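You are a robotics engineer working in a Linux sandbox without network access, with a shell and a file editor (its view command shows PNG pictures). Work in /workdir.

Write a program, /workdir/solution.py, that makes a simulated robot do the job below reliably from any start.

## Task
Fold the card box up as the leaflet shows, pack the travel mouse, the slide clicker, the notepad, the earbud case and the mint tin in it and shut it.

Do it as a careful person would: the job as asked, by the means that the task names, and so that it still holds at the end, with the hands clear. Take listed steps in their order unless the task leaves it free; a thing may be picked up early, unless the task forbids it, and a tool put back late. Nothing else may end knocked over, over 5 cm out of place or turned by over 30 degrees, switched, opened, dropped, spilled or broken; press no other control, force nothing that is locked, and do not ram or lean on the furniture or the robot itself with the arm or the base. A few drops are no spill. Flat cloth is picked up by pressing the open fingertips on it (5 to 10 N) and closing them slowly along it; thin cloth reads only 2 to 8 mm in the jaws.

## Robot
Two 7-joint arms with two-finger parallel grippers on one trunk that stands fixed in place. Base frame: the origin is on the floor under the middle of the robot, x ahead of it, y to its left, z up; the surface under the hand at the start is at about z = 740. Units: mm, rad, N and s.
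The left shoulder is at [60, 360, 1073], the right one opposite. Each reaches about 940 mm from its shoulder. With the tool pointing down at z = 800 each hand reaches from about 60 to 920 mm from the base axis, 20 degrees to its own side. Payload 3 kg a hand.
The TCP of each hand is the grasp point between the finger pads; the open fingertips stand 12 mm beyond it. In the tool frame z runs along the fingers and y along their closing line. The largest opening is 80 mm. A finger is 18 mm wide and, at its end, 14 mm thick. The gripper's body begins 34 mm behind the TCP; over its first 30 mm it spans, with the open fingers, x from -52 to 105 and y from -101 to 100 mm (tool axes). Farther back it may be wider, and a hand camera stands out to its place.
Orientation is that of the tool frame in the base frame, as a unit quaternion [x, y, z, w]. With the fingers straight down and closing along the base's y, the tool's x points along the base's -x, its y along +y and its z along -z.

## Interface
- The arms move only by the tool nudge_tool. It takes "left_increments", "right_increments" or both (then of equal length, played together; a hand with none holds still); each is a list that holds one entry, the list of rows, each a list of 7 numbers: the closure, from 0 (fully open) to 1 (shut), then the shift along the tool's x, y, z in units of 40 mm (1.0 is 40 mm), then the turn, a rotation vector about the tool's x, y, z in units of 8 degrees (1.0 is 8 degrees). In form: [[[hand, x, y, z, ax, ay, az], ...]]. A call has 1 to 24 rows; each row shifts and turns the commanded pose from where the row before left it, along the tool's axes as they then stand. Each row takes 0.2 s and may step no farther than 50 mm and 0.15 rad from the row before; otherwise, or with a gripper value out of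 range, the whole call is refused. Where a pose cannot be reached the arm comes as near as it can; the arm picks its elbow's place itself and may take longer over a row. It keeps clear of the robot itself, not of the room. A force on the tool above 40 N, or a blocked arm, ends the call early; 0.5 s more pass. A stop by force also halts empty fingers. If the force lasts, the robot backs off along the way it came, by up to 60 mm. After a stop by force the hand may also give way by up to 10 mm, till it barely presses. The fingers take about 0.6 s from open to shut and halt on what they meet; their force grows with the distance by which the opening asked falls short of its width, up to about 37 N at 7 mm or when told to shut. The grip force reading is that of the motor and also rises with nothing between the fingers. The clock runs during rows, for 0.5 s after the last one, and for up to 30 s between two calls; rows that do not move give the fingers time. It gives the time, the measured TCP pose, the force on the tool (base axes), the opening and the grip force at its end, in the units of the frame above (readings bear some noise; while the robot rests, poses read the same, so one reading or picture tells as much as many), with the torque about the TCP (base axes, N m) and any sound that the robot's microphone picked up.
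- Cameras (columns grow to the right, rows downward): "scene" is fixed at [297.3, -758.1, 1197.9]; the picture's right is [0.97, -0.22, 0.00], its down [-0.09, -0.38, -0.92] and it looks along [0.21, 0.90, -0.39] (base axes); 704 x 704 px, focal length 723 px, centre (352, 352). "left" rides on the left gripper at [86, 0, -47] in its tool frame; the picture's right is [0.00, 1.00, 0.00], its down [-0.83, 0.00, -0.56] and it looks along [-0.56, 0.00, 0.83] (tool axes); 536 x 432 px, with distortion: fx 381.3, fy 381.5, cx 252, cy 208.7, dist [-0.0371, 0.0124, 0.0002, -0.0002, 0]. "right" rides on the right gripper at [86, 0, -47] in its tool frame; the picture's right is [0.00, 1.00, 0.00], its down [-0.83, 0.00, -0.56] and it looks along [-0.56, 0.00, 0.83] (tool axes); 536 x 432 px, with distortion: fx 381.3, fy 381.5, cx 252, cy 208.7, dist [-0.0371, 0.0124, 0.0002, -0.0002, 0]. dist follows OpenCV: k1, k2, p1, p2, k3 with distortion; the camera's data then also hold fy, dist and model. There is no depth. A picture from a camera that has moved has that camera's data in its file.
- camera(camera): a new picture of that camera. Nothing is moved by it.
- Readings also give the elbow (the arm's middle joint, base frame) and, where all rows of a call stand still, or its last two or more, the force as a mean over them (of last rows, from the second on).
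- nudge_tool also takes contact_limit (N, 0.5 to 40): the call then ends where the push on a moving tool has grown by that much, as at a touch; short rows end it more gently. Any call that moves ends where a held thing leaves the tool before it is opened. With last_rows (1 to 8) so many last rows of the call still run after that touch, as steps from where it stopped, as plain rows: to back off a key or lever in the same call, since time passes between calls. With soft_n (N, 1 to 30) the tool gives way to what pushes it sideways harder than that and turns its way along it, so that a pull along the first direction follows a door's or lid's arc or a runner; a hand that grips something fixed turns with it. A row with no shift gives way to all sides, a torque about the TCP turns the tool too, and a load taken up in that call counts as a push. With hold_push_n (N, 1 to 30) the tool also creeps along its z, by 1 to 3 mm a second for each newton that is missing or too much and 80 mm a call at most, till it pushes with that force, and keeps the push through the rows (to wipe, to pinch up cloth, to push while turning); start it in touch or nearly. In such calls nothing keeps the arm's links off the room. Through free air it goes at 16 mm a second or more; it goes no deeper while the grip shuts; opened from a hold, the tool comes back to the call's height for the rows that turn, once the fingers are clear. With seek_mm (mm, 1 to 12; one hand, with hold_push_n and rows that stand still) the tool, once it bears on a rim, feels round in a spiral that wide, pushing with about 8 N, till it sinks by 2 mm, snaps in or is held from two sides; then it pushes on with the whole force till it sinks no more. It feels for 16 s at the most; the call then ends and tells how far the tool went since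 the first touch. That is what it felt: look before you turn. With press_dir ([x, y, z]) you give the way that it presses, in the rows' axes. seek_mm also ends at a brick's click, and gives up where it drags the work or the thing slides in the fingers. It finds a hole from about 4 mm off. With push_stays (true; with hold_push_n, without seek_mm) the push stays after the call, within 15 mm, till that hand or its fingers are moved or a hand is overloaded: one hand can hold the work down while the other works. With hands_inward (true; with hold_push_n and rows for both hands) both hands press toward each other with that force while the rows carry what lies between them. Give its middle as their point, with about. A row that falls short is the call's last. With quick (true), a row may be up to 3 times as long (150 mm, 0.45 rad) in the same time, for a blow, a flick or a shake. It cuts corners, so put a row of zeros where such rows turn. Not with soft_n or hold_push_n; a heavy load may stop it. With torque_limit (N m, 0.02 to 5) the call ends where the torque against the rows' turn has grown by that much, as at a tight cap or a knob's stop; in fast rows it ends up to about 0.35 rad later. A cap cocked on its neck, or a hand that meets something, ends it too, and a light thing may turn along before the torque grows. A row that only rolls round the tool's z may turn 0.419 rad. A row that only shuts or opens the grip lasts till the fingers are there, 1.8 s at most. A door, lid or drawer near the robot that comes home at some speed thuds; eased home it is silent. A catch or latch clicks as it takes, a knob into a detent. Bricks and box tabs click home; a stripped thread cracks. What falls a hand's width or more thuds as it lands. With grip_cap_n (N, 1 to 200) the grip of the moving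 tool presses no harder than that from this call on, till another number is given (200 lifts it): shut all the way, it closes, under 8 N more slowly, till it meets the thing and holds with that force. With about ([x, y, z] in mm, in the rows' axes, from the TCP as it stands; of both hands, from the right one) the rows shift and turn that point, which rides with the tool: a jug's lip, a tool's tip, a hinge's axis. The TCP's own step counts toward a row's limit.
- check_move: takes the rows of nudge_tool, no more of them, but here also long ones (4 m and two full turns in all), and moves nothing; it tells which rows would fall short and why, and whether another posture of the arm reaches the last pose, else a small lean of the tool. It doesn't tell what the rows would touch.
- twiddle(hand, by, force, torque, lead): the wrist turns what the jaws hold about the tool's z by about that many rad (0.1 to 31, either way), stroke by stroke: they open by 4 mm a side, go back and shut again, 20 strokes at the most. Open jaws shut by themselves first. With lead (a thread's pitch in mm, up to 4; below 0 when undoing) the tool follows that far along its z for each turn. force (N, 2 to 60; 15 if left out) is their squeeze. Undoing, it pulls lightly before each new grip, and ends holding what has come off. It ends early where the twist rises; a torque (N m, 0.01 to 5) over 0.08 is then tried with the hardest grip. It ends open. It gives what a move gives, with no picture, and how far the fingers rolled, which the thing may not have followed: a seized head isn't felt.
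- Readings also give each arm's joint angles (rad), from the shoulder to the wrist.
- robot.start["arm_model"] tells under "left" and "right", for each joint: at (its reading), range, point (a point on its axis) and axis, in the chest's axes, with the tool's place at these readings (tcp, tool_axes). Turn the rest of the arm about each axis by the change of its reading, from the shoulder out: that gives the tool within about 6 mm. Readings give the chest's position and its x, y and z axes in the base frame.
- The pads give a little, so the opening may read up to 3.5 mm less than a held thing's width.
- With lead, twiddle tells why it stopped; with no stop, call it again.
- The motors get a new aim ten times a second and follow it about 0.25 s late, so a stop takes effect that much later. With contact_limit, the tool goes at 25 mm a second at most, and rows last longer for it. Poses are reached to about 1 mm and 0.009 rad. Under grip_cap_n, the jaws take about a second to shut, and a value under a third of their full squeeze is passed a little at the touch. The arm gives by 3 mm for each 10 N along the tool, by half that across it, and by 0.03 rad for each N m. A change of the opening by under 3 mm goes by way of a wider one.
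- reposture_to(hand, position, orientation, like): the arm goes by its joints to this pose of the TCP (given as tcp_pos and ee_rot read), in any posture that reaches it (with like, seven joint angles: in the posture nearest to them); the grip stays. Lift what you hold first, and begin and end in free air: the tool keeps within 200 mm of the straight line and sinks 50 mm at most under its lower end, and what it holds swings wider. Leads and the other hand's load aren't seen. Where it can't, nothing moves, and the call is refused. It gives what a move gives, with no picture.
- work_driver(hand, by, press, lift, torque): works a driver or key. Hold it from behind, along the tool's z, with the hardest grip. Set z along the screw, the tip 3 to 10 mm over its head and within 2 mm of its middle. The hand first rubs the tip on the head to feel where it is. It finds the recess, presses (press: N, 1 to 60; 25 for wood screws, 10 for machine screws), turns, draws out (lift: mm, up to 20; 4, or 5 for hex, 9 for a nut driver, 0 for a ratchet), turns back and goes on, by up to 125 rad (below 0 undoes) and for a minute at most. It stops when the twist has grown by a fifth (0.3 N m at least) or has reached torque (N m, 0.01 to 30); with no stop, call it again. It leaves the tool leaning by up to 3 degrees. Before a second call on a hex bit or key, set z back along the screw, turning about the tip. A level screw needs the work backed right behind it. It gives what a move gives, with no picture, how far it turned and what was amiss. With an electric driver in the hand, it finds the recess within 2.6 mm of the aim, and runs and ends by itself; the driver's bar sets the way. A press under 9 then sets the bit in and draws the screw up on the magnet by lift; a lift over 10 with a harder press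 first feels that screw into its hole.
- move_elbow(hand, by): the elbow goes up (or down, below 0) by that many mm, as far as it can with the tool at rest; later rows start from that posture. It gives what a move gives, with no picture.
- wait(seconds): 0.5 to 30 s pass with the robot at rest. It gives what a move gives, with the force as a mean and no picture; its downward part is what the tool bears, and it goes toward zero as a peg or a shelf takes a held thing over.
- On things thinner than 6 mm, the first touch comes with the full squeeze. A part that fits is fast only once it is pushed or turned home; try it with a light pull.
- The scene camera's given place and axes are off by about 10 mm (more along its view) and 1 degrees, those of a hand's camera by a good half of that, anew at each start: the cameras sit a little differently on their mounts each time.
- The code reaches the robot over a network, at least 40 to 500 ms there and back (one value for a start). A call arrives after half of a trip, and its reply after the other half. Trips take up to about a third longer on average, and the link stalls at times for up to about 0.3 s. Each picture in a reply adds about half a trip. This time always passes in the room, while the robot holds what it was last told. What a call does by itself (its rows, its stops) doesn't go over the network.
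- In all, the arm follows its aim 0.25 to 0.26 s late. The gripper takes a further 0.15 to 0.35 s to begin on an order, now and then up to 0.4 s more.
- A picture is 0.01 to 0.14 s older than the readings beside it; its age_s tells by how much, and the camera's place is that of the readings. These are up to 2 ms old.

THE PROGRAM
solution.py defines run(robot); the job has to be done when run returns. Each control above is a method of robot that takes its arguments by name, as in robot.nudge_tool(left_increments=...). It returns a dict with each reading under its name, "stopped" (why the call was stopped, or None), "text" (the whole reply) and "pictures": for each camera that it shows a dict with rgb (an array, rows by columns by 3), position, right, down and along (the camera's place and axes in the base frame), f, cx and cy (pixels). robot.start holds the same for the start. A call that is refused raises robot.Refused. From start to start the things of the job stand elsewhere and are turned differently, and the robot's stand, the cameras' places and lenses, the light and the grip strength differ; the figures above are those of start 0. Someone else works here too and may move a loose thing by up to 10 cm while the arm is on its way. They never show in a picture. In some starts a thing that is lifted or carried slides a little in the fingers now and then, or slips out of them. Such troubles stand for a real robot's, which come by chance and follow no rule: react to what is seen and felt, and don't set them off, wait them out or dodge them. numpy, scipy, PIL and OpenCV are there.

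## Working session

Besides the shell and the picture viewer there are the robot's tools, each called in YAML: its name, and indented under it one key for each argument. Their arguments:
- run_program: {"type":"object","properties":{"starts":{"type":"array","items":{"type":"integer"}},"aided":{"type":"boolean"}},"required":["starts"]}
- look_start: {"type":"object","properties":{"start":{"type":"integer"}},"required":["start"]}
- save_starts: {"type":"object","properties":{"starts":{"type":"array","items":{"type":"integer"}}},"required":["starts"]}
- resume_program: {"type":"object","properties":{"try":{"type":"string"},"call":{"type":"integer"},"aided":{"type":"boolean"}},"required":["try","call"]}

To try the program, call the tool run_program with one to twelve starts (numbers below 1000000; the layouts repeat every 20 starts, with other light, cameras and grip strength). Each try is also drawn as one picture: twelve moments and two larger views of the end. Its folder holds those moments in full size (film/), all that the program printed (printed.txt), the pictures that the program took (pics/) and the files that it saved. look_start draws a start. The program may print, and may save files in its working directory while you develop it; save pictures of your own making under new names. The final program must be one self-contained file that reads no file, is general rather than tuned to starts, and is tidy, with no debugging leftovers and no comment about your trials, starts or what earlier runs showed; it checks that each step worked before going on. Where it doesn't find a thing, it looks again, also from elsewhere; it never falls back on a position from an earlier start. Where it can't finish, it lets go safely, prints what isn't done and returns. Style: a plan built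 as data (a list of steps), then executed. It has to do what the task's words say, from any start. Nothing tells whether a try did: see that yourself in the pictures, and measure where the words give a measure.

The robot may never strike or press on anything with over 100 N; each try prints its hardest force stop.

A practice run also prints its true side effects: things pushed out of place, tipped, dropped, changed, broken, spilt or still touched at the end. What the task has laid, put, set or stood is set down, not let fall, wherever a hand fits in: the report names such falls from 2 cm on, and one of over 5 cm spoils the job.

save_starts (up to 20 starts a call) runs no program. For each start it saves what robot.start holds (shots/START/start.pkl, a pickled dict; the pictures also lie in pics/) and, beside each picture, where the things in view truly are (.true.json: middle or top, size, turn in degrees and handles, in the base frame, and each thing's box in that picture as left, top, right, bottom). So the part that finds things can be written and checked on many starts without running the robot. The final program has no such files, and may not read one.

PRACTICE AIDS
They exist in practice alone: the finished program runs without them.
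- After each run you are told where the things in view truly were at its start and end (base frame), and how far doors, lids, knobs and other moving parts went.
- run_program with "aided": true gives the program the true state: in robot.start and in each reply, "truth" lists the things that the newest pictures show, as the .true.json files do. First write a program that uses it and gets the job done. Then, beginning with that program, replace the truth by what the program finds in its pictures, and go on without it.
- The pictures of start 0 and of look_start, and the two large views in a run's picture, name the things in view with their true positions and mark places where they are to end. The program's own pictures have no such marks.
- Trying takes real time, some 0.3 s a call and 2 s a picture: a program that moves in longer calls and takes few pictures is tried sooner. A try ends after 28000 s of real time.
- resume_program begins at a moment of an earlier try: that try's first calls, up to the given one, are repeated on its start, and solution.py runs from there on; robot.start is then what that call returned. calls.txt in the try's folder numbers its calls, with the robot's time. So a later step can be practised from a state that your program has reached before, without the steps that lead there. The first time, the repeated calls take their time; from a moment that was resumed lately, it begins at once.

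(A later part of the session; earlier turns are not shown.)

```bash
mkdir -p /workdir/dev; cd /workdir; cat > solution.py <<'EOF'
import numpy as np, json, pickle
from scipy.spatial.transform import Rotation as Rot
from PIL import Image

def R_of(q): return Rot.from_quat(q).as_matrix()
def frame(z, x):
    z=np.array(z,float); z/=np.linalg.norm(z)
    x=np.array(x,float); x-=z*(x@z); x/=np.linalg.norm(x)
    return np.column_stack([x,np.cross(z,x),z])
class B:
    def __init__(s, robot):
        s.r=robot; s.last=robot.start
        s.p={h:np.array(robot.start[h+'_tcp_pos']) for h in('left','right')}
        s.R={h:R_of(robot.start[h+'_ee_rot']) for h in('left','right')}
    def move(s,h,p,R,g=0):
        p0,R0=np.array(s.last[h+'_tcp_pos']),R_of(s.last[h+'_ee_rot'])
        p=np.array(p,float)
        rv=Rot.from_matrix(R0.T@R).as_rotvec()
        n=int(max(1,np.ceil(np.linalg.norm(p-p0)/35),np.ceil(np.linalg.norm(rv)/0.12)))
        rows=[]
        Rc=R0
        for i in range(n):
            d=Rc.T@((p-p0)/n)
            rows.append([g,*(d/40),*(rv/n/np.radians(8))])
            Rc=Rc@Rot.from_rotvec(rv/n).as_matrix()
        for i in range(0,n,24):
            s.last=s.r.nudge_tool(**{h+'_increments':[rows[i:i+24]]})
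        print(h,p,s.last[h+'_tcp_pos'],s.last['stopped'],list(s.last.get('pictures',{}).keys()))
def run(robot):
    b=B(robot)
    T={t['name']:t for t in robot.start['truth']} if isinstance(robot.start['truth'],list) else robot.start['truth']
    print(robot.start['truth'])
    allt={}
    def shot(c,name):
        r=robot.camera(camera=c)
        Image.fromarray(r['pictures'][c]['rgb']).save(name+'.png')
        for t in r['truth']: allt[t['name']]=t
        print(r['text'])
    # leaflet: centre (702,209,873), yaw -81
    a=np.radians(9)
    n=np.array([np.cos(a),np.sin(a),0]); u=np.array([-np.sin(a),np.cos(a),0])
    c=np.array([690,209,873.])
    def look(h,target,along,dist,up):
        along=np.array(along,float); along/=np.linalg.norm(along)
        down=np.array(up,float)*-1; down-=along*(down@along); down/=np.linalg.norm(down)
        right=np.cross(down,along)
        C=np.column_stack([right,down,along])
        Ct=np.column_stack([[0,1,0],[-0.8269,0,-0.5625],[-0.5625,0,0.8269]])
        R=C@np.linalg.inv(Ct); R=Rot.from_matrix(R).as_matrix()
        b.move(h,np.array(target)-along*dist-R@np.array([86,0,-47]),R)
    al=n*0.75+np.array([0,0,-0.66])
    look('left',c,al,380,[0,0,-1]); shot('left','leaf_all')
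    k=0
    for dz,dn in((55,40),(-10,-5),(-75,-50)):
        for du in (130,0,-130):
            look('left',c+u*du+np.array([0,0,dz])+n*dn,al,215,[0,0,-1]); shot('left',f'leaf{k}'); k+=1
    b.move('left',[450,200,1050],frame([0,0,-1],[-1,0,0]))
    for i,y in enumerate((120,280,450)):
        look('left',[400,y,740],[0.1,0,-1],330,[-1,0,0]); shot('left',f'blank{i}')
    look('left',[400,280,740],[0.1,0,-1],520,[-1,0,0]); shot('left',f'blankall')
    for t in allt.values(): print(t)
EOF
```

```text
(no output)
```

run_program:
  starts: [0]
  aided: true

```text
start 0: the program ran to its end; ended at 35 s after 29 calls; force stops 0; side effects: none; picture: runs/002_start0/film.png
truly, at the start (base frame, mm): card box middle [408.0, 200.0, 741.0], turned 5.0 degrees; travel mouse middle [330.0, -77.0, 754.0], turned -62.0 degrees; card box inside top [407.0, 201.0, 743.0], turned 5.0 degrees; slide clicker middle [443.0, -216.0, 749.0], turned 157.0 degrees; notepad middle [320.0, -202.0, 750.0], turned -15.0 degrees; earbud case middle [676.0, -76.0, 751.0], turned 56.0 degrees; mint tin middle [521.0, -29.0, 749.0], turned 162.0 degrees; box leaflet middle [702.0, 209.0, 873.0], turned -81.0 degrees; green bag roll middle [545.0, -325.0, 822.0], turned -90.0 degrees; card box right side middle [528.0, 209.0, 741.0], turned to 0.0 degrees (shut 90.0, open 0.0); card box right front ear middle [537.0, 102.0, 741.0], turned to -0.0 degrees (shut 90.0, open 0.0); black bag roll middle [450.0, -325.0, 822.0], turned -90.0 degrees; card box right back ear middle [520.0, 315.0, 741.0], turned to 0.0 degrees (shut 90.0, open 0.0); card box front wall middle [416.0, 94.0, 741.0], turned to -0.0 degrees (shut 90.0, open 0.0); card box wall top middle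 [418.0, 66.0, 741.0], turned to -0.0 degrees (shut 90.0, open 0.0); card box back wall middle [399.0, 306.0, 741.0], turned to -0.0 degrees (shut 90.0, open 0.0)
truly, at the end (base frame, mm): card box middle [408.0, 200.0, 741.0], turned 5.0 degrees; travel mouse middle [330.0, -77.0, 754.0], turned -62.0 degrees; card box inside top [407.0, 201.0, 743.0], turned 5.0 degrees; slide clicker middle [443.0, -216.0, 749.0], turned 157.0 degrees; notepad middle [320.0, -202.0, 750.0], turned -15.0 degrees; earbud case middle [676.0, -76.0, 751.0], turned 56.0 degrees; mint tin middle [521.0, -29.0, 749.0], turned 162.0 degrees; green bag roll middle [545.0, -325.0, 822.0], turned -90.0 degrees; black bag roll middle [450.0, -325.0, 822.0], turned -90.0 degrees; blue bag roll middle [355.0, -325.0, 822.0], turned -90.0 degrees; rod middle [450.0, -414.0, 760.0], turned -90.0 degrees; rod middle [450.0, -454.0, 760.0], turned -90.0 degrees; rod rest middle [450.0, -455.0, 751.0], turned 0.0 degrees; rod middle [450.0, -494.0, 760.0], turned -90.0 degrees; card box back wall middle [399.0, 306.0, 741.0], turned to -0.0 degrees (shut 90.0, open 0.0)
truly, parts that move: card box right side turns from 90 (shut) to 0 (open) degrees: 0 at the start, 0 to 0 on the way, 0 at the end; card box right front ear turns from 90 (shut) to 0 (open) degrees: -0 at the start, -0 to -0 on the way, -0 at the end; card box right back ear turns from 90 (shut) to 0 (open) degrees: 0 at the start, 0 to 0 on the way, 0 at the end; card box front wall turns from 90 (shut) to 0 (open) degrees: -0 at the start, -0 to -0 on the way, -0 at the end; card box wall top turns from 90 (shut) to 0 (open) degrees: -0 at the start, -0 to -0 on the way, -0 at the end; card box back wall turns from 90 (shut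) to 0 (open) degrees: -0 at the start, -0 to -0 on the way, -0 at the end; card box right lid wing turns from 90 (shut) to 0 (open) degrees: 0 at the start, 0 to 0 on the way, 0 at the end; card box lid turns from 90 (shut) to 0 (open) degrees: 0 at the start, 0 to 0 on the way, 0 at the end
me': 'rod', 'centre': [450.0, -494.0, 760.0], 'size': [12.0, 12.0, 236.0], 'yaw': -90.0, 'tilt': 90, 'foot_top_z': [753.0, 767.0]}
{'name': 'card box right back ear', 'centre': [520.0, 315.0, 741.0], 'handles': [[514.0, 335.0, 741.0]], 'moves': 'turns', 'axis': [1.0, 0.08, 0.0], 'pivot': [523.0, 287.0, 741.0], 'now': 0.0, 'shut_open': [90.0, 0.0]}
{'name': 'card box right lid wing', 'centre': [501.0, 418.0, 741.0], 'handles': [[515.0, 431.0, 741.0]], 'moves': 'turns', 'axis': [0.08, -1.0, 0.0], 'pivot': [483.0, 414.0, 741.0], 'now': 0.0, 'shut_open': [90.0, 0.0]}
{'name': 'card box back wall', 'centre': [399.0, 306.0, 741.0], 'moves': 'turns', 'axis': [1.0, 0.08, 0.0], 'pivot': [401.0, 281.0, 741.0], 'now': -0.0, 'shut_open': [90.0, 0.0]}
{'name': 'card box wall top', 'centre': [418.0, 66.0, 741.0], 'moves': 'turns', 'axis': [-1.0, -0.08, 0.0], 'pivot': [418.0, 69.0, 741.0], 'now': -0.0, 'shut_open': [90.0, 0.0]}
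{'name': 'card box lid', 'centre': [391.0, 406.0, 741.0], 'moves': 'turns', 'axis': [1.0, 0.08, 0.0], 'pivot': [397.0, 330.0, 741.0], 'now': 0.0, 'shut_open': [90.0, 0.0]}
{'name': 'card box inner wall', 'centre': [420.0, 39.0, 741.0], 'handles': [[422.0, 23.0, 741.0]], 'moves': 'turns', 'axis': [-1.0, -0.08, 0.0], 'pivot': [419.0, 63.0, 741.0], 'now': 0.0, 'shut_open': [90.0, 0.0]}
{'name': 'card box lid flap', 'centre': [383.0, 502.0, 741.0], 'handles': [[382.0, 515.0, 741.0]], 'moves': 'turns', 'axis': [1.0, 0.08, 0.0], 'pivot': [385.0, 482.0, 741.0], 'now': 0.0, 'shut_open': [90.0, 0.0]}
{'name': 'card box left front ear', 'centre': [296.0, 83.0, 741.0], 'handles': [[307.0, 61.0, 741.0]], 'moves': 'turns', 'axis': [-1.0, -0.08, 0.0], 'pivot': [292.0, 112.0, 741.0], 'now': -0.0, 'shut_open': [90.0, 0.0]}
{'name': 'card box left side', 'centre': [287.0, 190.0, 741.0], 'moves': 'turns', 'axis': [-0.08, 1.0, 0.0], 'pivot': [311.0, 192.0, 741.0], 'now': 0.0, 'shut_open': [90.0, 0.0]}
{'name': 'card box left back ear', 'centre': [279.0, 295.0, 741.0], 'handles': [[287.0, 317.0, 741.0]], 'moves': 'turns', 'axis': [1.0, 0.08, 0.0], 'pivot': [280.0, 268.0, 741.0], 'now': 0.0, 'shut_open': [90.0, 0.0]}
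{'name': 'card box left lid wing', 'centre': [280.0, 401.0, 741.0], 'handles': [[265.0, 411.0, 741.0]], 'moves': 'turns', 'axis': [-0.08, 1.0, 0.0], 'pivot': [299.0, 399.0, 741.0], 'now': 0.0, 'shut_open': [90.0, 0.0]}
{'name': 'rod rest', 'centre': [450.0, -455.0, 751.0], 'size': [144.0, 120.0, 22.0], 'yaw': 0.0, 'tilt': 0, 'foot_top_z': [740.0, 762.0]}
```

```bash
cd /workdir; ls runs/002_start0 runs/002_start0/*/ | head -120; head -c 2500 runs/002_start0/calls.txt; grep -v "^\[{\|^{'name" runs/002_start0/printed.txt | head -40
```

```text
runs/002_start0:
blank0.png
blank1.png
blank2.png
blankall.png
calls.txt
film
film.png
leaf0.png
leaf1.png
leaf2.png
leaf3.png
leaf4.png
leaf5.png
leaf6.png
leaf7.png
leaf8.png
leaf_all.png
pics
printed.txt
solution.py

runs/002_start0/film/:
00_0s.png
01_6s.png
02_6s.png
03_13s.png
04_13s.png
05_18s.png
06_18s.png
07_26s.png
08_26s.png
09_32s.png
10_32s.png
11_35s.png

runs/002_start0/pics/:
000_left.json
000_left.png
000_right.json
000_right.png
000_scene.json
000_scene.png
002_left.json
002_left.png
004_left.json
004_left.png
007_left.json
007_left.png
009_left.json
009_left.png
011_left.json
011_left.png
014_left.json
014_left.png
016_left.json
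016_left.png
019_left.json
019_left.png
021_left.json
021_left.png
023_left.json
023_left.png
027_left.json
027_left.png
029_left.json
029_left.png
032_left.json
032_left.png
034_left.json
034_left.png
1 1.3 s nudge_tool
2 1.5 s camera
3 3.8 s nudge_tool
4 4.0 s camera
5 5.6 s nudge_tool
6 5.8 s camera
7 7.5 s nudge_tool
8 7.7 s camera
9 10.2 s nudge_tool
10 10.3 s camera
11 12.8 s nudge_tool
12 13.0 s camera
13 14.6 s nudge_tool
14 14.8 s camera
15 18.0 s nudge_tool
16 18.2 s camera
17 20.7 s nudge_tool
18 20.8 s camera
19 22.5 s nudge_tool
20 22.7 s camera
21 25.8 s nudge_tool
22 27.6 s nudge_tool
23 27.8 s camera
24 29.7 s nudge_tool
25 29.8 s camera
26 31.7 s nudge_tool
27 31.9 s camera
28 34.5 s nudge_tool
29 34.7 s camera
left [ 502.06924375  179.23469235 1099.94673299] [501.8, 180.2, 1099.5] None []
taken
left [ 643.58300991  333.26873735 1045.94313034] [645.1, 331.5, 1046.2] None []
taken
left [ 663.91949036  204.86925308 1045.94313034] [661.6, 204.2, 1046.9] None []
taken
left [ 684.25597082   76.4697688  1045.94313034] [684.3, 77.6, 1045.5] None []
taken
left [599.13703458 326.22918643 980.94313034] [599.9, 326.4, 980.5] None []
taken
left [619.47351503 197.82970215 980.94313034] [619.9, 198.3, 980.4] None []
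taken
left [639.80999549  69.43021787 980.94313034] [640.9, 70.7, 981.1] None []
taken
left [554.69105925 319.1896355  915.94313034] [555.2, 316.6, 916.0] None []
taken
left [575.02753971 190.79015122 915.94313034] [573.5, 193.1, 915.3] None []
taken
left [595.36402016  62.39066695 915.94313034] [596.2, 62.7, 915.9] None []
taken
left [ 450.  200. 1050.] [450.6, 199.3, 1050.0] None []
left [420.29407736 120.         986.00833704] [419.0, 120.1, 984.9] None []
taken
left [420.29407736 280.         986.00833704] [420.0, 280.2, 986.1] None []
taken
left [420.29407736 450.         986.00833704] [419.8, 450.2, 986.2] None []
taken
left [ 401.38837074  280.         1175.06540318] [401.1, 279.9, 1175.1] None []
taken
```

```bash
cd /workdir/runs/002_start0; python3 -c "
from PIL import Image
W=Image.new('RGB',(3*536,3*432))
for i in range(9):
    W.paste(Image.open(f'leaf{i}.png').rotate(180),((i%3)*536,(i//3)*432))
W.save('../../pics/leaf.png')
W=Image.new('RGB',(2*804,2*648))
for i,n in enumerate(['blank0','blank1','blank2','blankall']):
    W.paste(Image.open(f'{n}.png').resize((804,648),Image.LANCZOS),((i%2)*804,(i//2)*648))
W.save('../../pics/blank.png')
Image.open('leaf_all.png').rotate(180).resize((1340,1080),Image.LANCZOS).save('../../pics/leafall.png')
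"
```

```text
(no output)
```

View /workdir/pics/leaf.png

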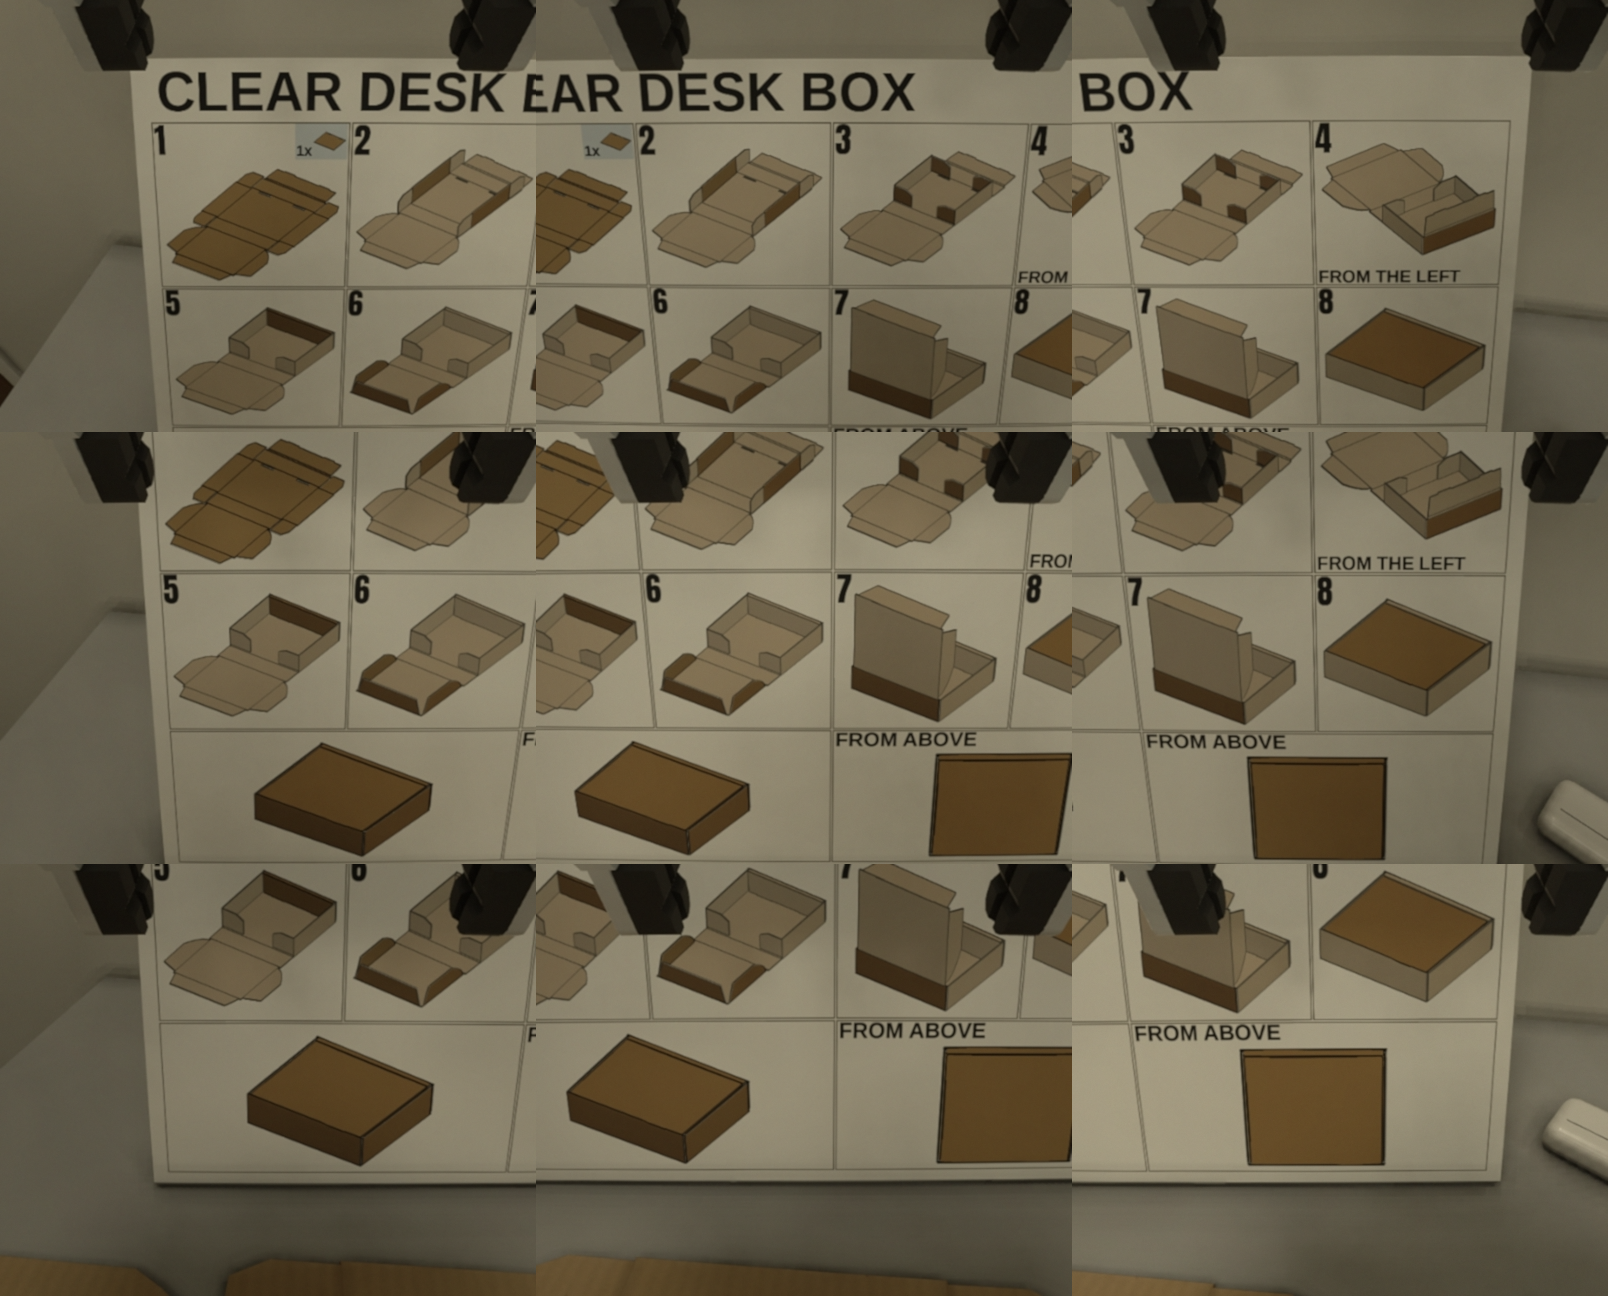

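View /workdir/pics/blank.png

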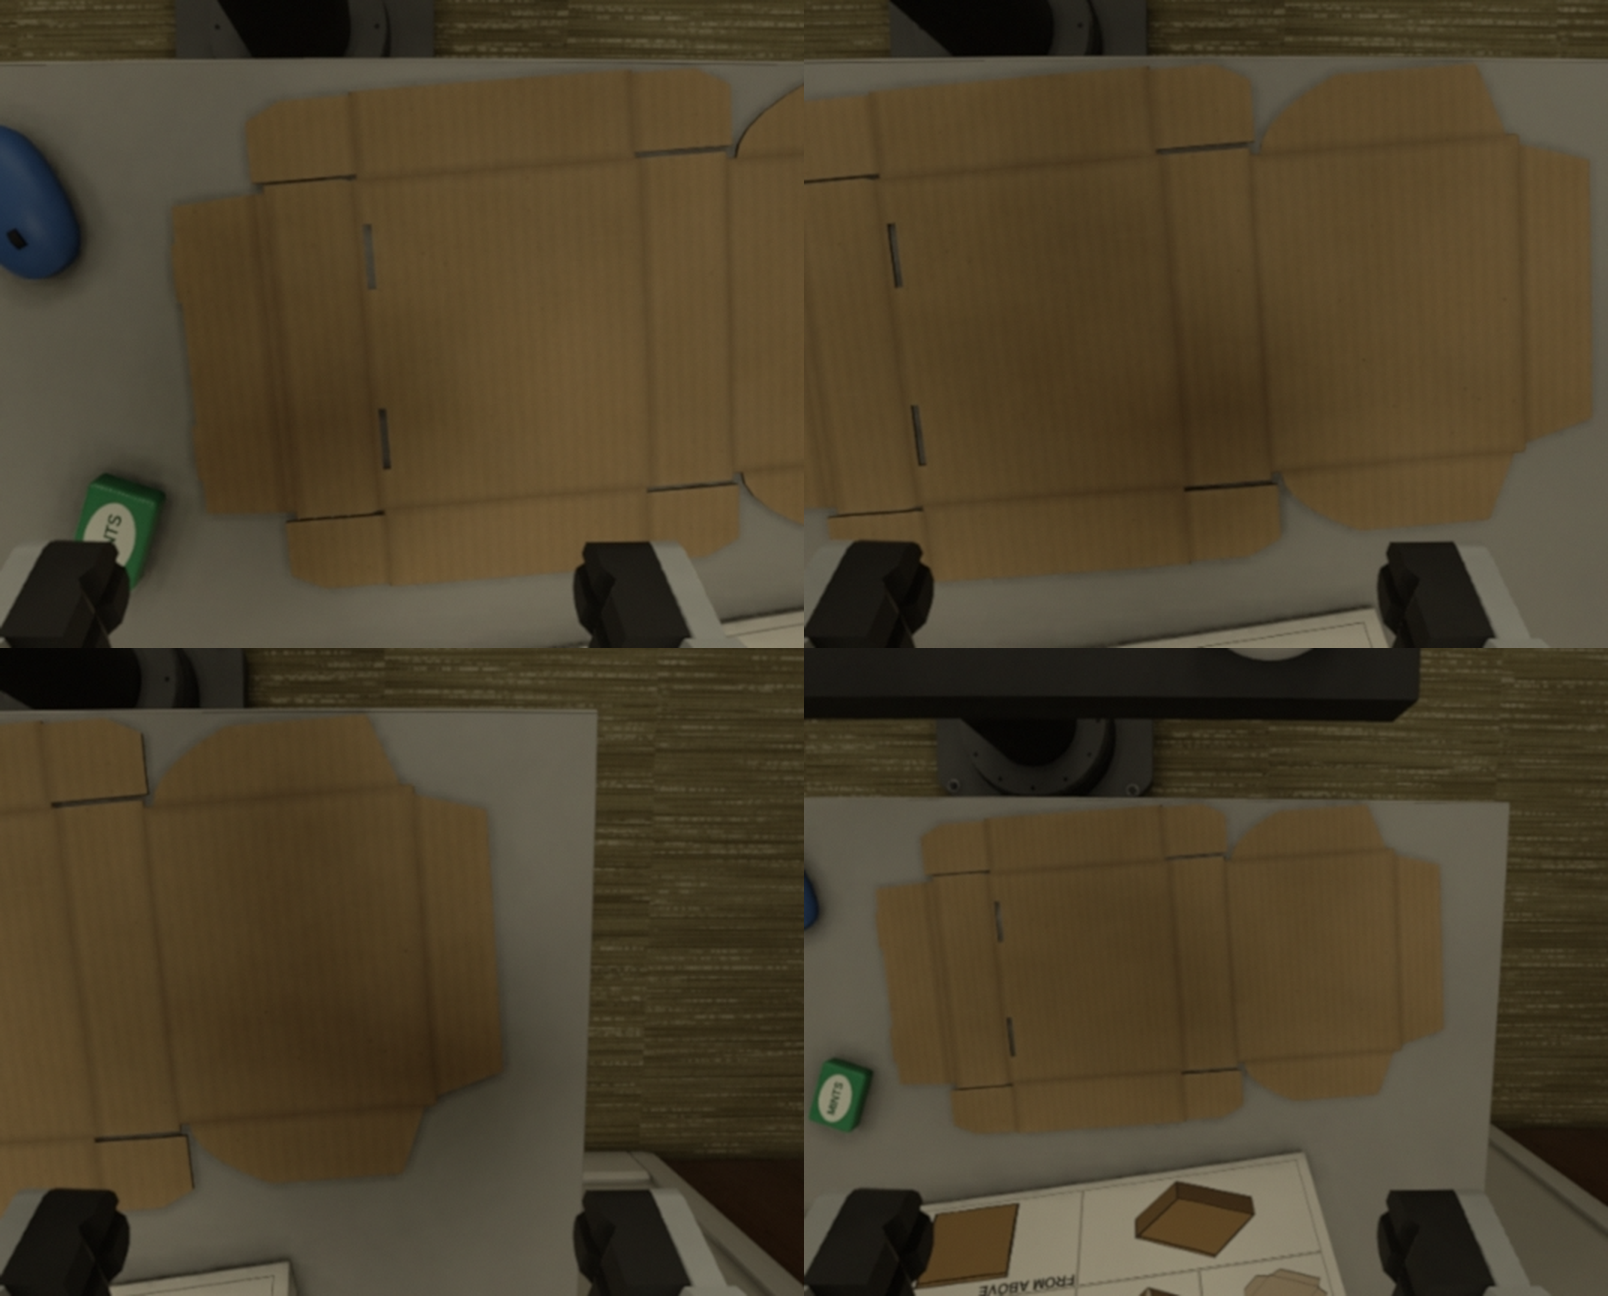

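```bash
cd /workdir; cat > dev/util.py <<'EOF'
import numpy as np, json, cv2
from PIL import Image
def load(path):
    c=json.load(open(path+'.json')); c={k:(np.array(v) if isinstance(v,list) else v) for k,v in c.items()}
    c['rgb']=np.array(Image.open(path+'.png').convert('RGB')); return c
def project(c,P):
    d=np.asarray(P,float)-c['position']
    z=d@c['along']; x=d@c['right']/z; y=d@c['down']/z
    if 'dist' in c:
        k1,k2,p1,p2,k3=c['dist']; r2=x*x+y*y; g=1+k1*r2+k2*r2*r2+k3*r2**3
        x,y=x*g+2*p1*x*y+p2*(r2+2*x*x), y*g+p1*(r2+2*y*y)+2*p2*x*y
    return np.stack([c['cx']+c['f']*x,c['cy']+c.get('fy',c['f'])*y],-1)
def rectify(c,o,yaw,xr,yr,z,s=3):
    a=np.radians(yaw); X,Y=np.meshgrid(np.arange(xr[0],xr[1],1/s),np.arange(yr[0],yr[1],1/s),indexing='ij')
    P=np.stack([o[0]+X*np.cos(a)-Y*np.sin(a),o[1]+X*np.sin(a)+Y*np.cos(a),np.full_like(X,z)],-1)
    uv=project(c,P).astype(np.float32)
    return cv2.remap(c['rgb'],uv[...,0],uv[...,1],cv2.INTER_CUBIC)
EOF
python3 -c "
import sys; sys.path.insert(0,'dev')
from util import *
ims=[]
for n,yr in(('027',(-200,80)),('029',(80,200)),('032',(200,340))):
    c=load('runs/002_start0/pics/%s_left'%n)
    ims.append(rectify(c,(408,200),5,(-160,160),yr,743))
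im=np.concatenate(ims,1); im=np.clip(im*1.8,0,255).astype(np.uint8).copy()
for X in range(-160,160,20):
    cv2.putText(im,str(X),(0,(X+160)*3+4),0,0.4,(255,255,255)); 
    for Y in range(-200,340,20): cv2.circle(im,((Y+200)*3,(X+160)*3),1,(255,255,0),-1)
for Y in range(-200,340,20): cv2.putText(im,str(Y),((Y+200)*3-12,12),0,0.4,(255,255,255))
Image.fromarray(im).save('pics/rect.png')
"
cat > dev/lib.py <<'EOF'
import numpy as np, json, pickle
from scipy.spatial.transform import Rotation as Rot
from PIL import Image
np.set_printoptions(precision=1,suppress=True,linewidth=200)
HANDS=('left','right')
def R_of(q): return Rot.from_quat(q).as_matrix()
def unit(v):
    v=np.array(v,float); return v/np.linalg.norm(v)
def frame(z, x):
    z=unit(z); x=np.array(x,float); x=unit(x-z*(x@z))
    return np.column_stack([x,np.cross(z,x),z])
def rot(axis,deg): return Rot.from_rotvec(unit(axis)*np.radians(deg)).as_matrix()
CAM_T=np.column_stack([[0,1,0],[-0.8269,0,-0.5625],[-0.5625,0,0.8269]])
class B:
    def __init__(s, robot):
        s.r=robot; s.last=robot.start; s.T={}
        s.g={h:(0 if robot.start[h+'_finger_gap']>78 else 1-robot.start[h+'_finger_gap']/80) for h in HANDS}
        s.cp={h:s.pos(h) for h in HANDS}; s.cR={h:s.ori(h) for h in HANDS}
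        s.note(robot.start); s.n=0
    def note(s,r):
        for t in r.get('truth') or []: s.T[t['name'].replace('card box ','')]=t
    def pos(s,h): return np.array(s.last[h+'_tcp_pos'])
    def ori(s,h): return R_of(s.last[h+'_ee_rot'])
    def rows(s,h,way,g,step=35,ang=0.12):
        p0,R0=s.pos(h),s.ori(h); rows=[]
        for w in way:
            p,R=np.array(w[0],float),w[1]; gg=w[2] if len(w)>2 else g
            rv=Rot.from_matrix(R0.T@R).as_rotvec()
            n=int(max(1,np.ceil(np.linalg.norm(p-p0)/step),np.ceil(np.linalg.norm(rv)/ang)))
            Rc=R0
            for i in range(n):
                d=Rc.T@((p-p0)/n)
                rows.append([float(v) for v in [gg,*(d/40),*(rv/n/np.radians(8))]])
                Rc=Rc@Rot.from_rotvec(rv/n).as_matrix()
            p0,R0=p,R
        return rows
    def path(s,h,way,g=None,step=35,ang=0.12,**kw):
        if g is not None: s.g[h]=g
        rows=s.rows(h,way,s.g[h],step,ang); s.g[h]=rows[-1][0]
        for i in range(0,len(rows),24):
            s.last=s.r.nudge_tool(**{h+'_increments':[rows[i:i+24]]},**kw)
            if s.last['stopped']: break
        s.note(s.last)
        print(h,'err',s.pos(h)-way[-1][0],'%.1fdeg'%np.degrees(Rot.from_matrix(s.ori(h).T@way[-1][1]).magnitude()),'F',s.last[h+'_ft_force'],'gap',s.last[h+'_finger_gap'],s.last['stopped'] or '', s.extra())
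    def extra(s):
        return ' | '.join(l for l in s.last['text'].split('\n') if not l.startswith(('t:','left_','right_','chest')))
    def move(s,h,p,R=None,g=None,**kw): s.path(h,[(np.array(p,float),s.ori(h) if R is None else R)],g,**kw)
    def shot(s,c,name=None):
        r=s.r.camera(camera=c); s.note(r); s.n+=1
        if name: Image.fromarray(r['pictures'][c]['rgb']).save(name+'.png')
        return r
    def look(s,h,target,along,dist,up):
        along=unit(along); down=-np.array(up,float); down=unit(down-along*(down@along))
        C=np.column_stack([np.cross(down,along),down,along])
        R=Rot.from_matrix(C@np.linalg.inv(CAM_T)).as_matrix()
        s.move(h,np.array(target)-along*dist-R@np.array([86,0,-47]),R)
    def angles(s):
        b=s.T['card box']
        print('   BOX',b['centre'],b['yaw'],b['tilt'],{k:t['now'] for k,t in s.T.items() if 'now' in t and abs(t['now'])>0.4})
EOF
cat > dev/e.py <<'EOF'
def run(robot):
    b=B(robot)
    D=frame([0,0,-1],[-1,0,0])
    b.move('right',[450,-250,1100],D)
    b.move('left',[450,100,1000],D)
    print(b.last['text'])
    b.look('right',[450,100,1060],[0,1,0],330,[0,0,1]); b.shot('right','g0')
    b.look('right',[450,100,1020],[0,1,0],170,[0,0,1]); b.shot('right','g1')
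    b.look('right',[450,100,1060],[0,1,0],330,[0,0,1])
    b.move('left',[450,100,1000],rot([0,0,1],-90)@D); b.shot('right','g2')
    b.look('right',[450,100,1000],[0,1,0],170,[0,0,1]); b.shot('right','g3')
    b.move('left',[450,100,1000],g=1); b.r.wait(seconds=1); b.shot('right','g4'); b.shot('left','g5')
    print(b.last['text'])
EOF
cat dev/lib.py dev/e.py > solution.py
```

```text
(no output)
```

run_program:
  starts: [0]
  aided: true

```text
start 0: the program ran to its end; ended at 20 s after 15 calls; force stops 0; side effects: bd roll black is still touched; picture: runs/003_start0/film.png
truly, at the start (base frame, mm): card box middle [408.0, 200.0, 741.0], turned 5.0 degrees; travel mouse middle [330.0, -77.0, 754.0], turned -62.0 degrees; card box inside top [407.0, 201.0, 743.0], turned 5.0 degrees; slide clicker middle [443.0, -216.0, 749.0], turned 157.0 degrees; notepad middle [320.0, -202.0, 750.0], turned -15.0 degrees; earbud case middle [676.0, -76.0, 751.0], turned 56.0 degrees; mint tin middle [521.0, -29.0, 749.0], turned 162.0 degrees; box leaflet middle [702.0, 209.0, 873.0], turned -81.0 degrees; green bag roll middle [545.0, -325.0, 822.0], turned -90.0 degrees; card box right side middle [528.0, 209.0, 741.0], turned to 0.0 degrees (shut 90.0, open 0.0); card box right front ear middle [537.0, 102.0, 741.0], turned to -0.0 degrees (shut 90.0, open 0.0); black bag roll middle [450.0, -325.0, 822.0], turned -90.0 degrees; card box right back ear middle [520.0, 315.0, 741.0], turned to 0.0 degrees (shut 90.0, open 0.0); card box front wall middle [416.0, 94.0, 741.0], turned to -0.0 degrees (shut 90.0, open 0.0); card box wall top middle [418.0, 66.0, 741.0], turned to -0.0 degrees (shut 90.0, open 0.0); card box back wall middle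 [399.0, 306.0, 741.0], turned to -0.0 degrees (shut 90.0, open 0.0)
truly, at the end (base frame, mm): card box middle [408.0, 200.0, 741.0], turned 5.0 degrees; travel mouse middle [330.0, -77.0, 754.0], turned -62.0 degrees; card box inside top [407.0, 201.0, 743.0], turned 5.0 degrees; slide clicker middle [443.0, -216.0, 749.0], turned 157.0 degrees; notepad middle [320.0, -202.0, 750.0], turned -15.0 degrees; earbud case middle [676.0, -76.0, 751.0], turned 56.0 degrees; mint tin middle [521.0, -29.0, 749.0], turned 162.0 degrees; card box front wall middle [416.0, 94.0, 741.0], turned to -0.0 degrees (shut 90.0, open 0.0); card box wall top middle [418.0, 66.0, 741.0], turned to -0.0 degrees (shut 90.0, open 0.0); card box inner wall middle [420.0, 39.0, 741.0], turned to 0.0 degrees (shut 90.0, open 0.0); card box right front ear middle [537.0, 102.0, 741.0], turned to -0.0 degrees (shut 90.0, open 0.0); black bag roll middle [450.0, -324.0, 822.0], turned -88.0 degrees; card box right side middle [528.0, 209.0, 741.0], turned to 0.0 degrees (shut 90.0, open 0.0); green bag roll middle [545.0, -325.0, 822.0], turned -90.0 degrees; blue bag roll middle [355.0, -325.0, 822.0], turned -90.0 degrees; card box left front ear middle [296.0, 83.0, 741.0], turned to -0.0 degrees (shut 90.0, open 0.0)
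truly, parts that move: card box right side turns from 90 (shut) to 0 (open) degrees: 0 at the start, 0 to 0 on the way, 0 at the end; card box right front ear turns from 90 (shut) to 0 (open) degrees: -0 at the start, -0 to -0 on the way, -0 at the end; card box right back ear turns from 90 (shut) to 0 (open) degrees: 0 at the start, 0 to 0 on the way, 0 at the end; card box front wall turns from 90 (shut) to 0 (open) degrees: -0 at the start, -0 to -0 on the way, -0 at the end; card box wall top turns from 90 (shut) to 0 (open) degrees: -0 at the start, -0 to -0 on the way, -0 at the end; card box back wall turns from 90 (shut) to 0 (open) degrees: -0 at the start, -0 to -0 on the way, -0 at the end; card box inner wall turns from 90 (shut) to 0 (open) degrees: 0 at the start, 0 to 0 on the way, 0 at the end; card box left front ear turns from 90 (shut) to 0 (open) degrees: -0 at the start, -0 to -0 on the way, -0 at the end
 the measured one right joints allow a turn about the tool's z of: [1.745, -3.84] | the right wrist leant on something, up to 33 N | stops so far: 2 | stopped in row 2 (right hand): the arm was blocked (hand on something outside); the commanded pose is now the measured one
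right err [ 8.3 -5.3 18. ] 13.9deg F [0.4, 0.0, -0.8] gap 80.0 stopped in row 2 (right hand): the arm was blocked (hand on something outside); the commanded pose is now the measured one right joints allow a turn about the tool's z of: [1.745, -3.84] | the right wrist leant on something, up to 38 N | hardest press of base, trunk or arm so far: 36 N | stops so far: 3 | stopped in row 2 (right hand): the arm was blocked (hand on something outside); the commanded pose is now the measured one
left err [ 0.  -0.1 -0.6] 0.4deg F [-0.1, 0.3, 0.4] gap 80.1  left joints allow a turn about the tool's z of: [2.618, -3.142] | hardest press of base, trunk or arm so far: 36 N | stops so far: 3
right err [  11.3 -158.8   79.5] 13.7deg F [0.6, -0.1, -0.4] gap 80.0 stopped in row 2 (right hand): the arm was blocked (hand on something outside); the commanded pose is now the measured one right joints allow a turn about the tool's z of: [1.745, -3.84] | the right wrist leant on something, up to 55 N | hardest press of base, trunk or arm so far: 52 N | stops so far: 4 | stopped in row 2 (right hand): the arm was blocked (hand on something outside); the commanded pose is now the measured one
left err [-0.1 -0.4  0.5] 0.0deg F [-0.5, 0.1, 0.0] gap 0.2  left joints allow a turn about the tool's z of: [2.618, -3.142] | hardest press of base, trunk or arm so far: 52 N | stops so far: 4
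t: 17.9
left_tcp_pos: [449.9, 99.6, 1000.5]
left_ee_rot: [0.708, 0.707, -0.001, -0.001]
left_ft_force: [-0.5, 0.1, 0.0]
left_wrist_torque: [0.03, 0.03, 0.02]
left_finger_gap: 0.2
left_grip_force: 28.6
left_joint angles: [0.468, -0.141, 0.119, 2.426, 0.024, 0.857, -1.002]
left_elbow: [85.8, 333.8, 1398.4]
right_tcp_pos: [462.1, -141.2, 1035.5]
right_ee_rot: [0.306, 0.439, 0.609, -0.585]
right_ft_force: [0.0, -0.3, 0.1]
right_wrist_torque: [-0.01, 0.01, -0.03]
right_finger_gap: 80.0
right_grip_force: 0.0
right_joint angles: [0.073, 0.333, -0.087, 2.426, 1.604, 2.066, 0.23]
right_elbow: [243.3, -354.0, 1347.2]
left joints allow a turn about the tool's z of: [2.618, -3.142]
chest position: [-0.0, 0.0, 1073.0]
chest axes: [[1.0, 0.0, 0.0], [0.0, 1.0, 0.0], [0.0, 0.0, 1.0]]
hardest press of base, trunk or arm so far: 52 N
stops so far: 4
```

View /workdir/pics/rect.png

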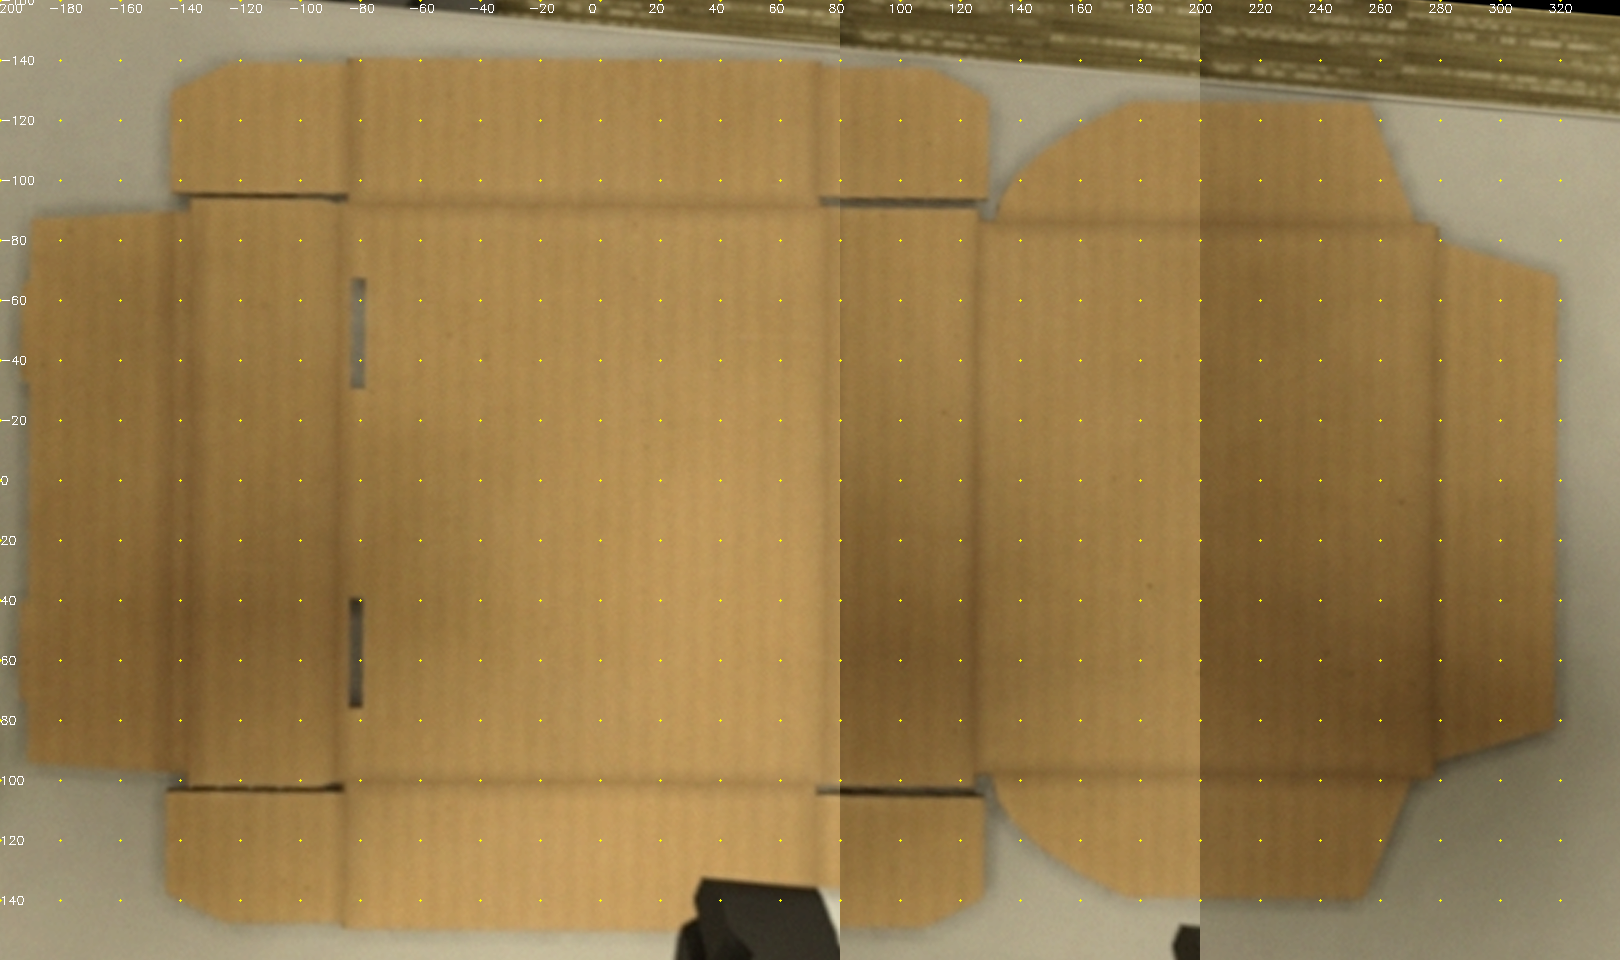

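```bash
cd /workdir/runs/003_start0; python3 -c "
from PIL import Image
W=Image.new('RGB',(3*536,2*432))
for i in range(6):
    W.paste(Image.open(f'g{i}.png').point(lambda v:min(255,v*1.6)),((i%3)*536,(i//3)*432))
W.save('../../pics/g.png')
"
```

```text
(no output)
```

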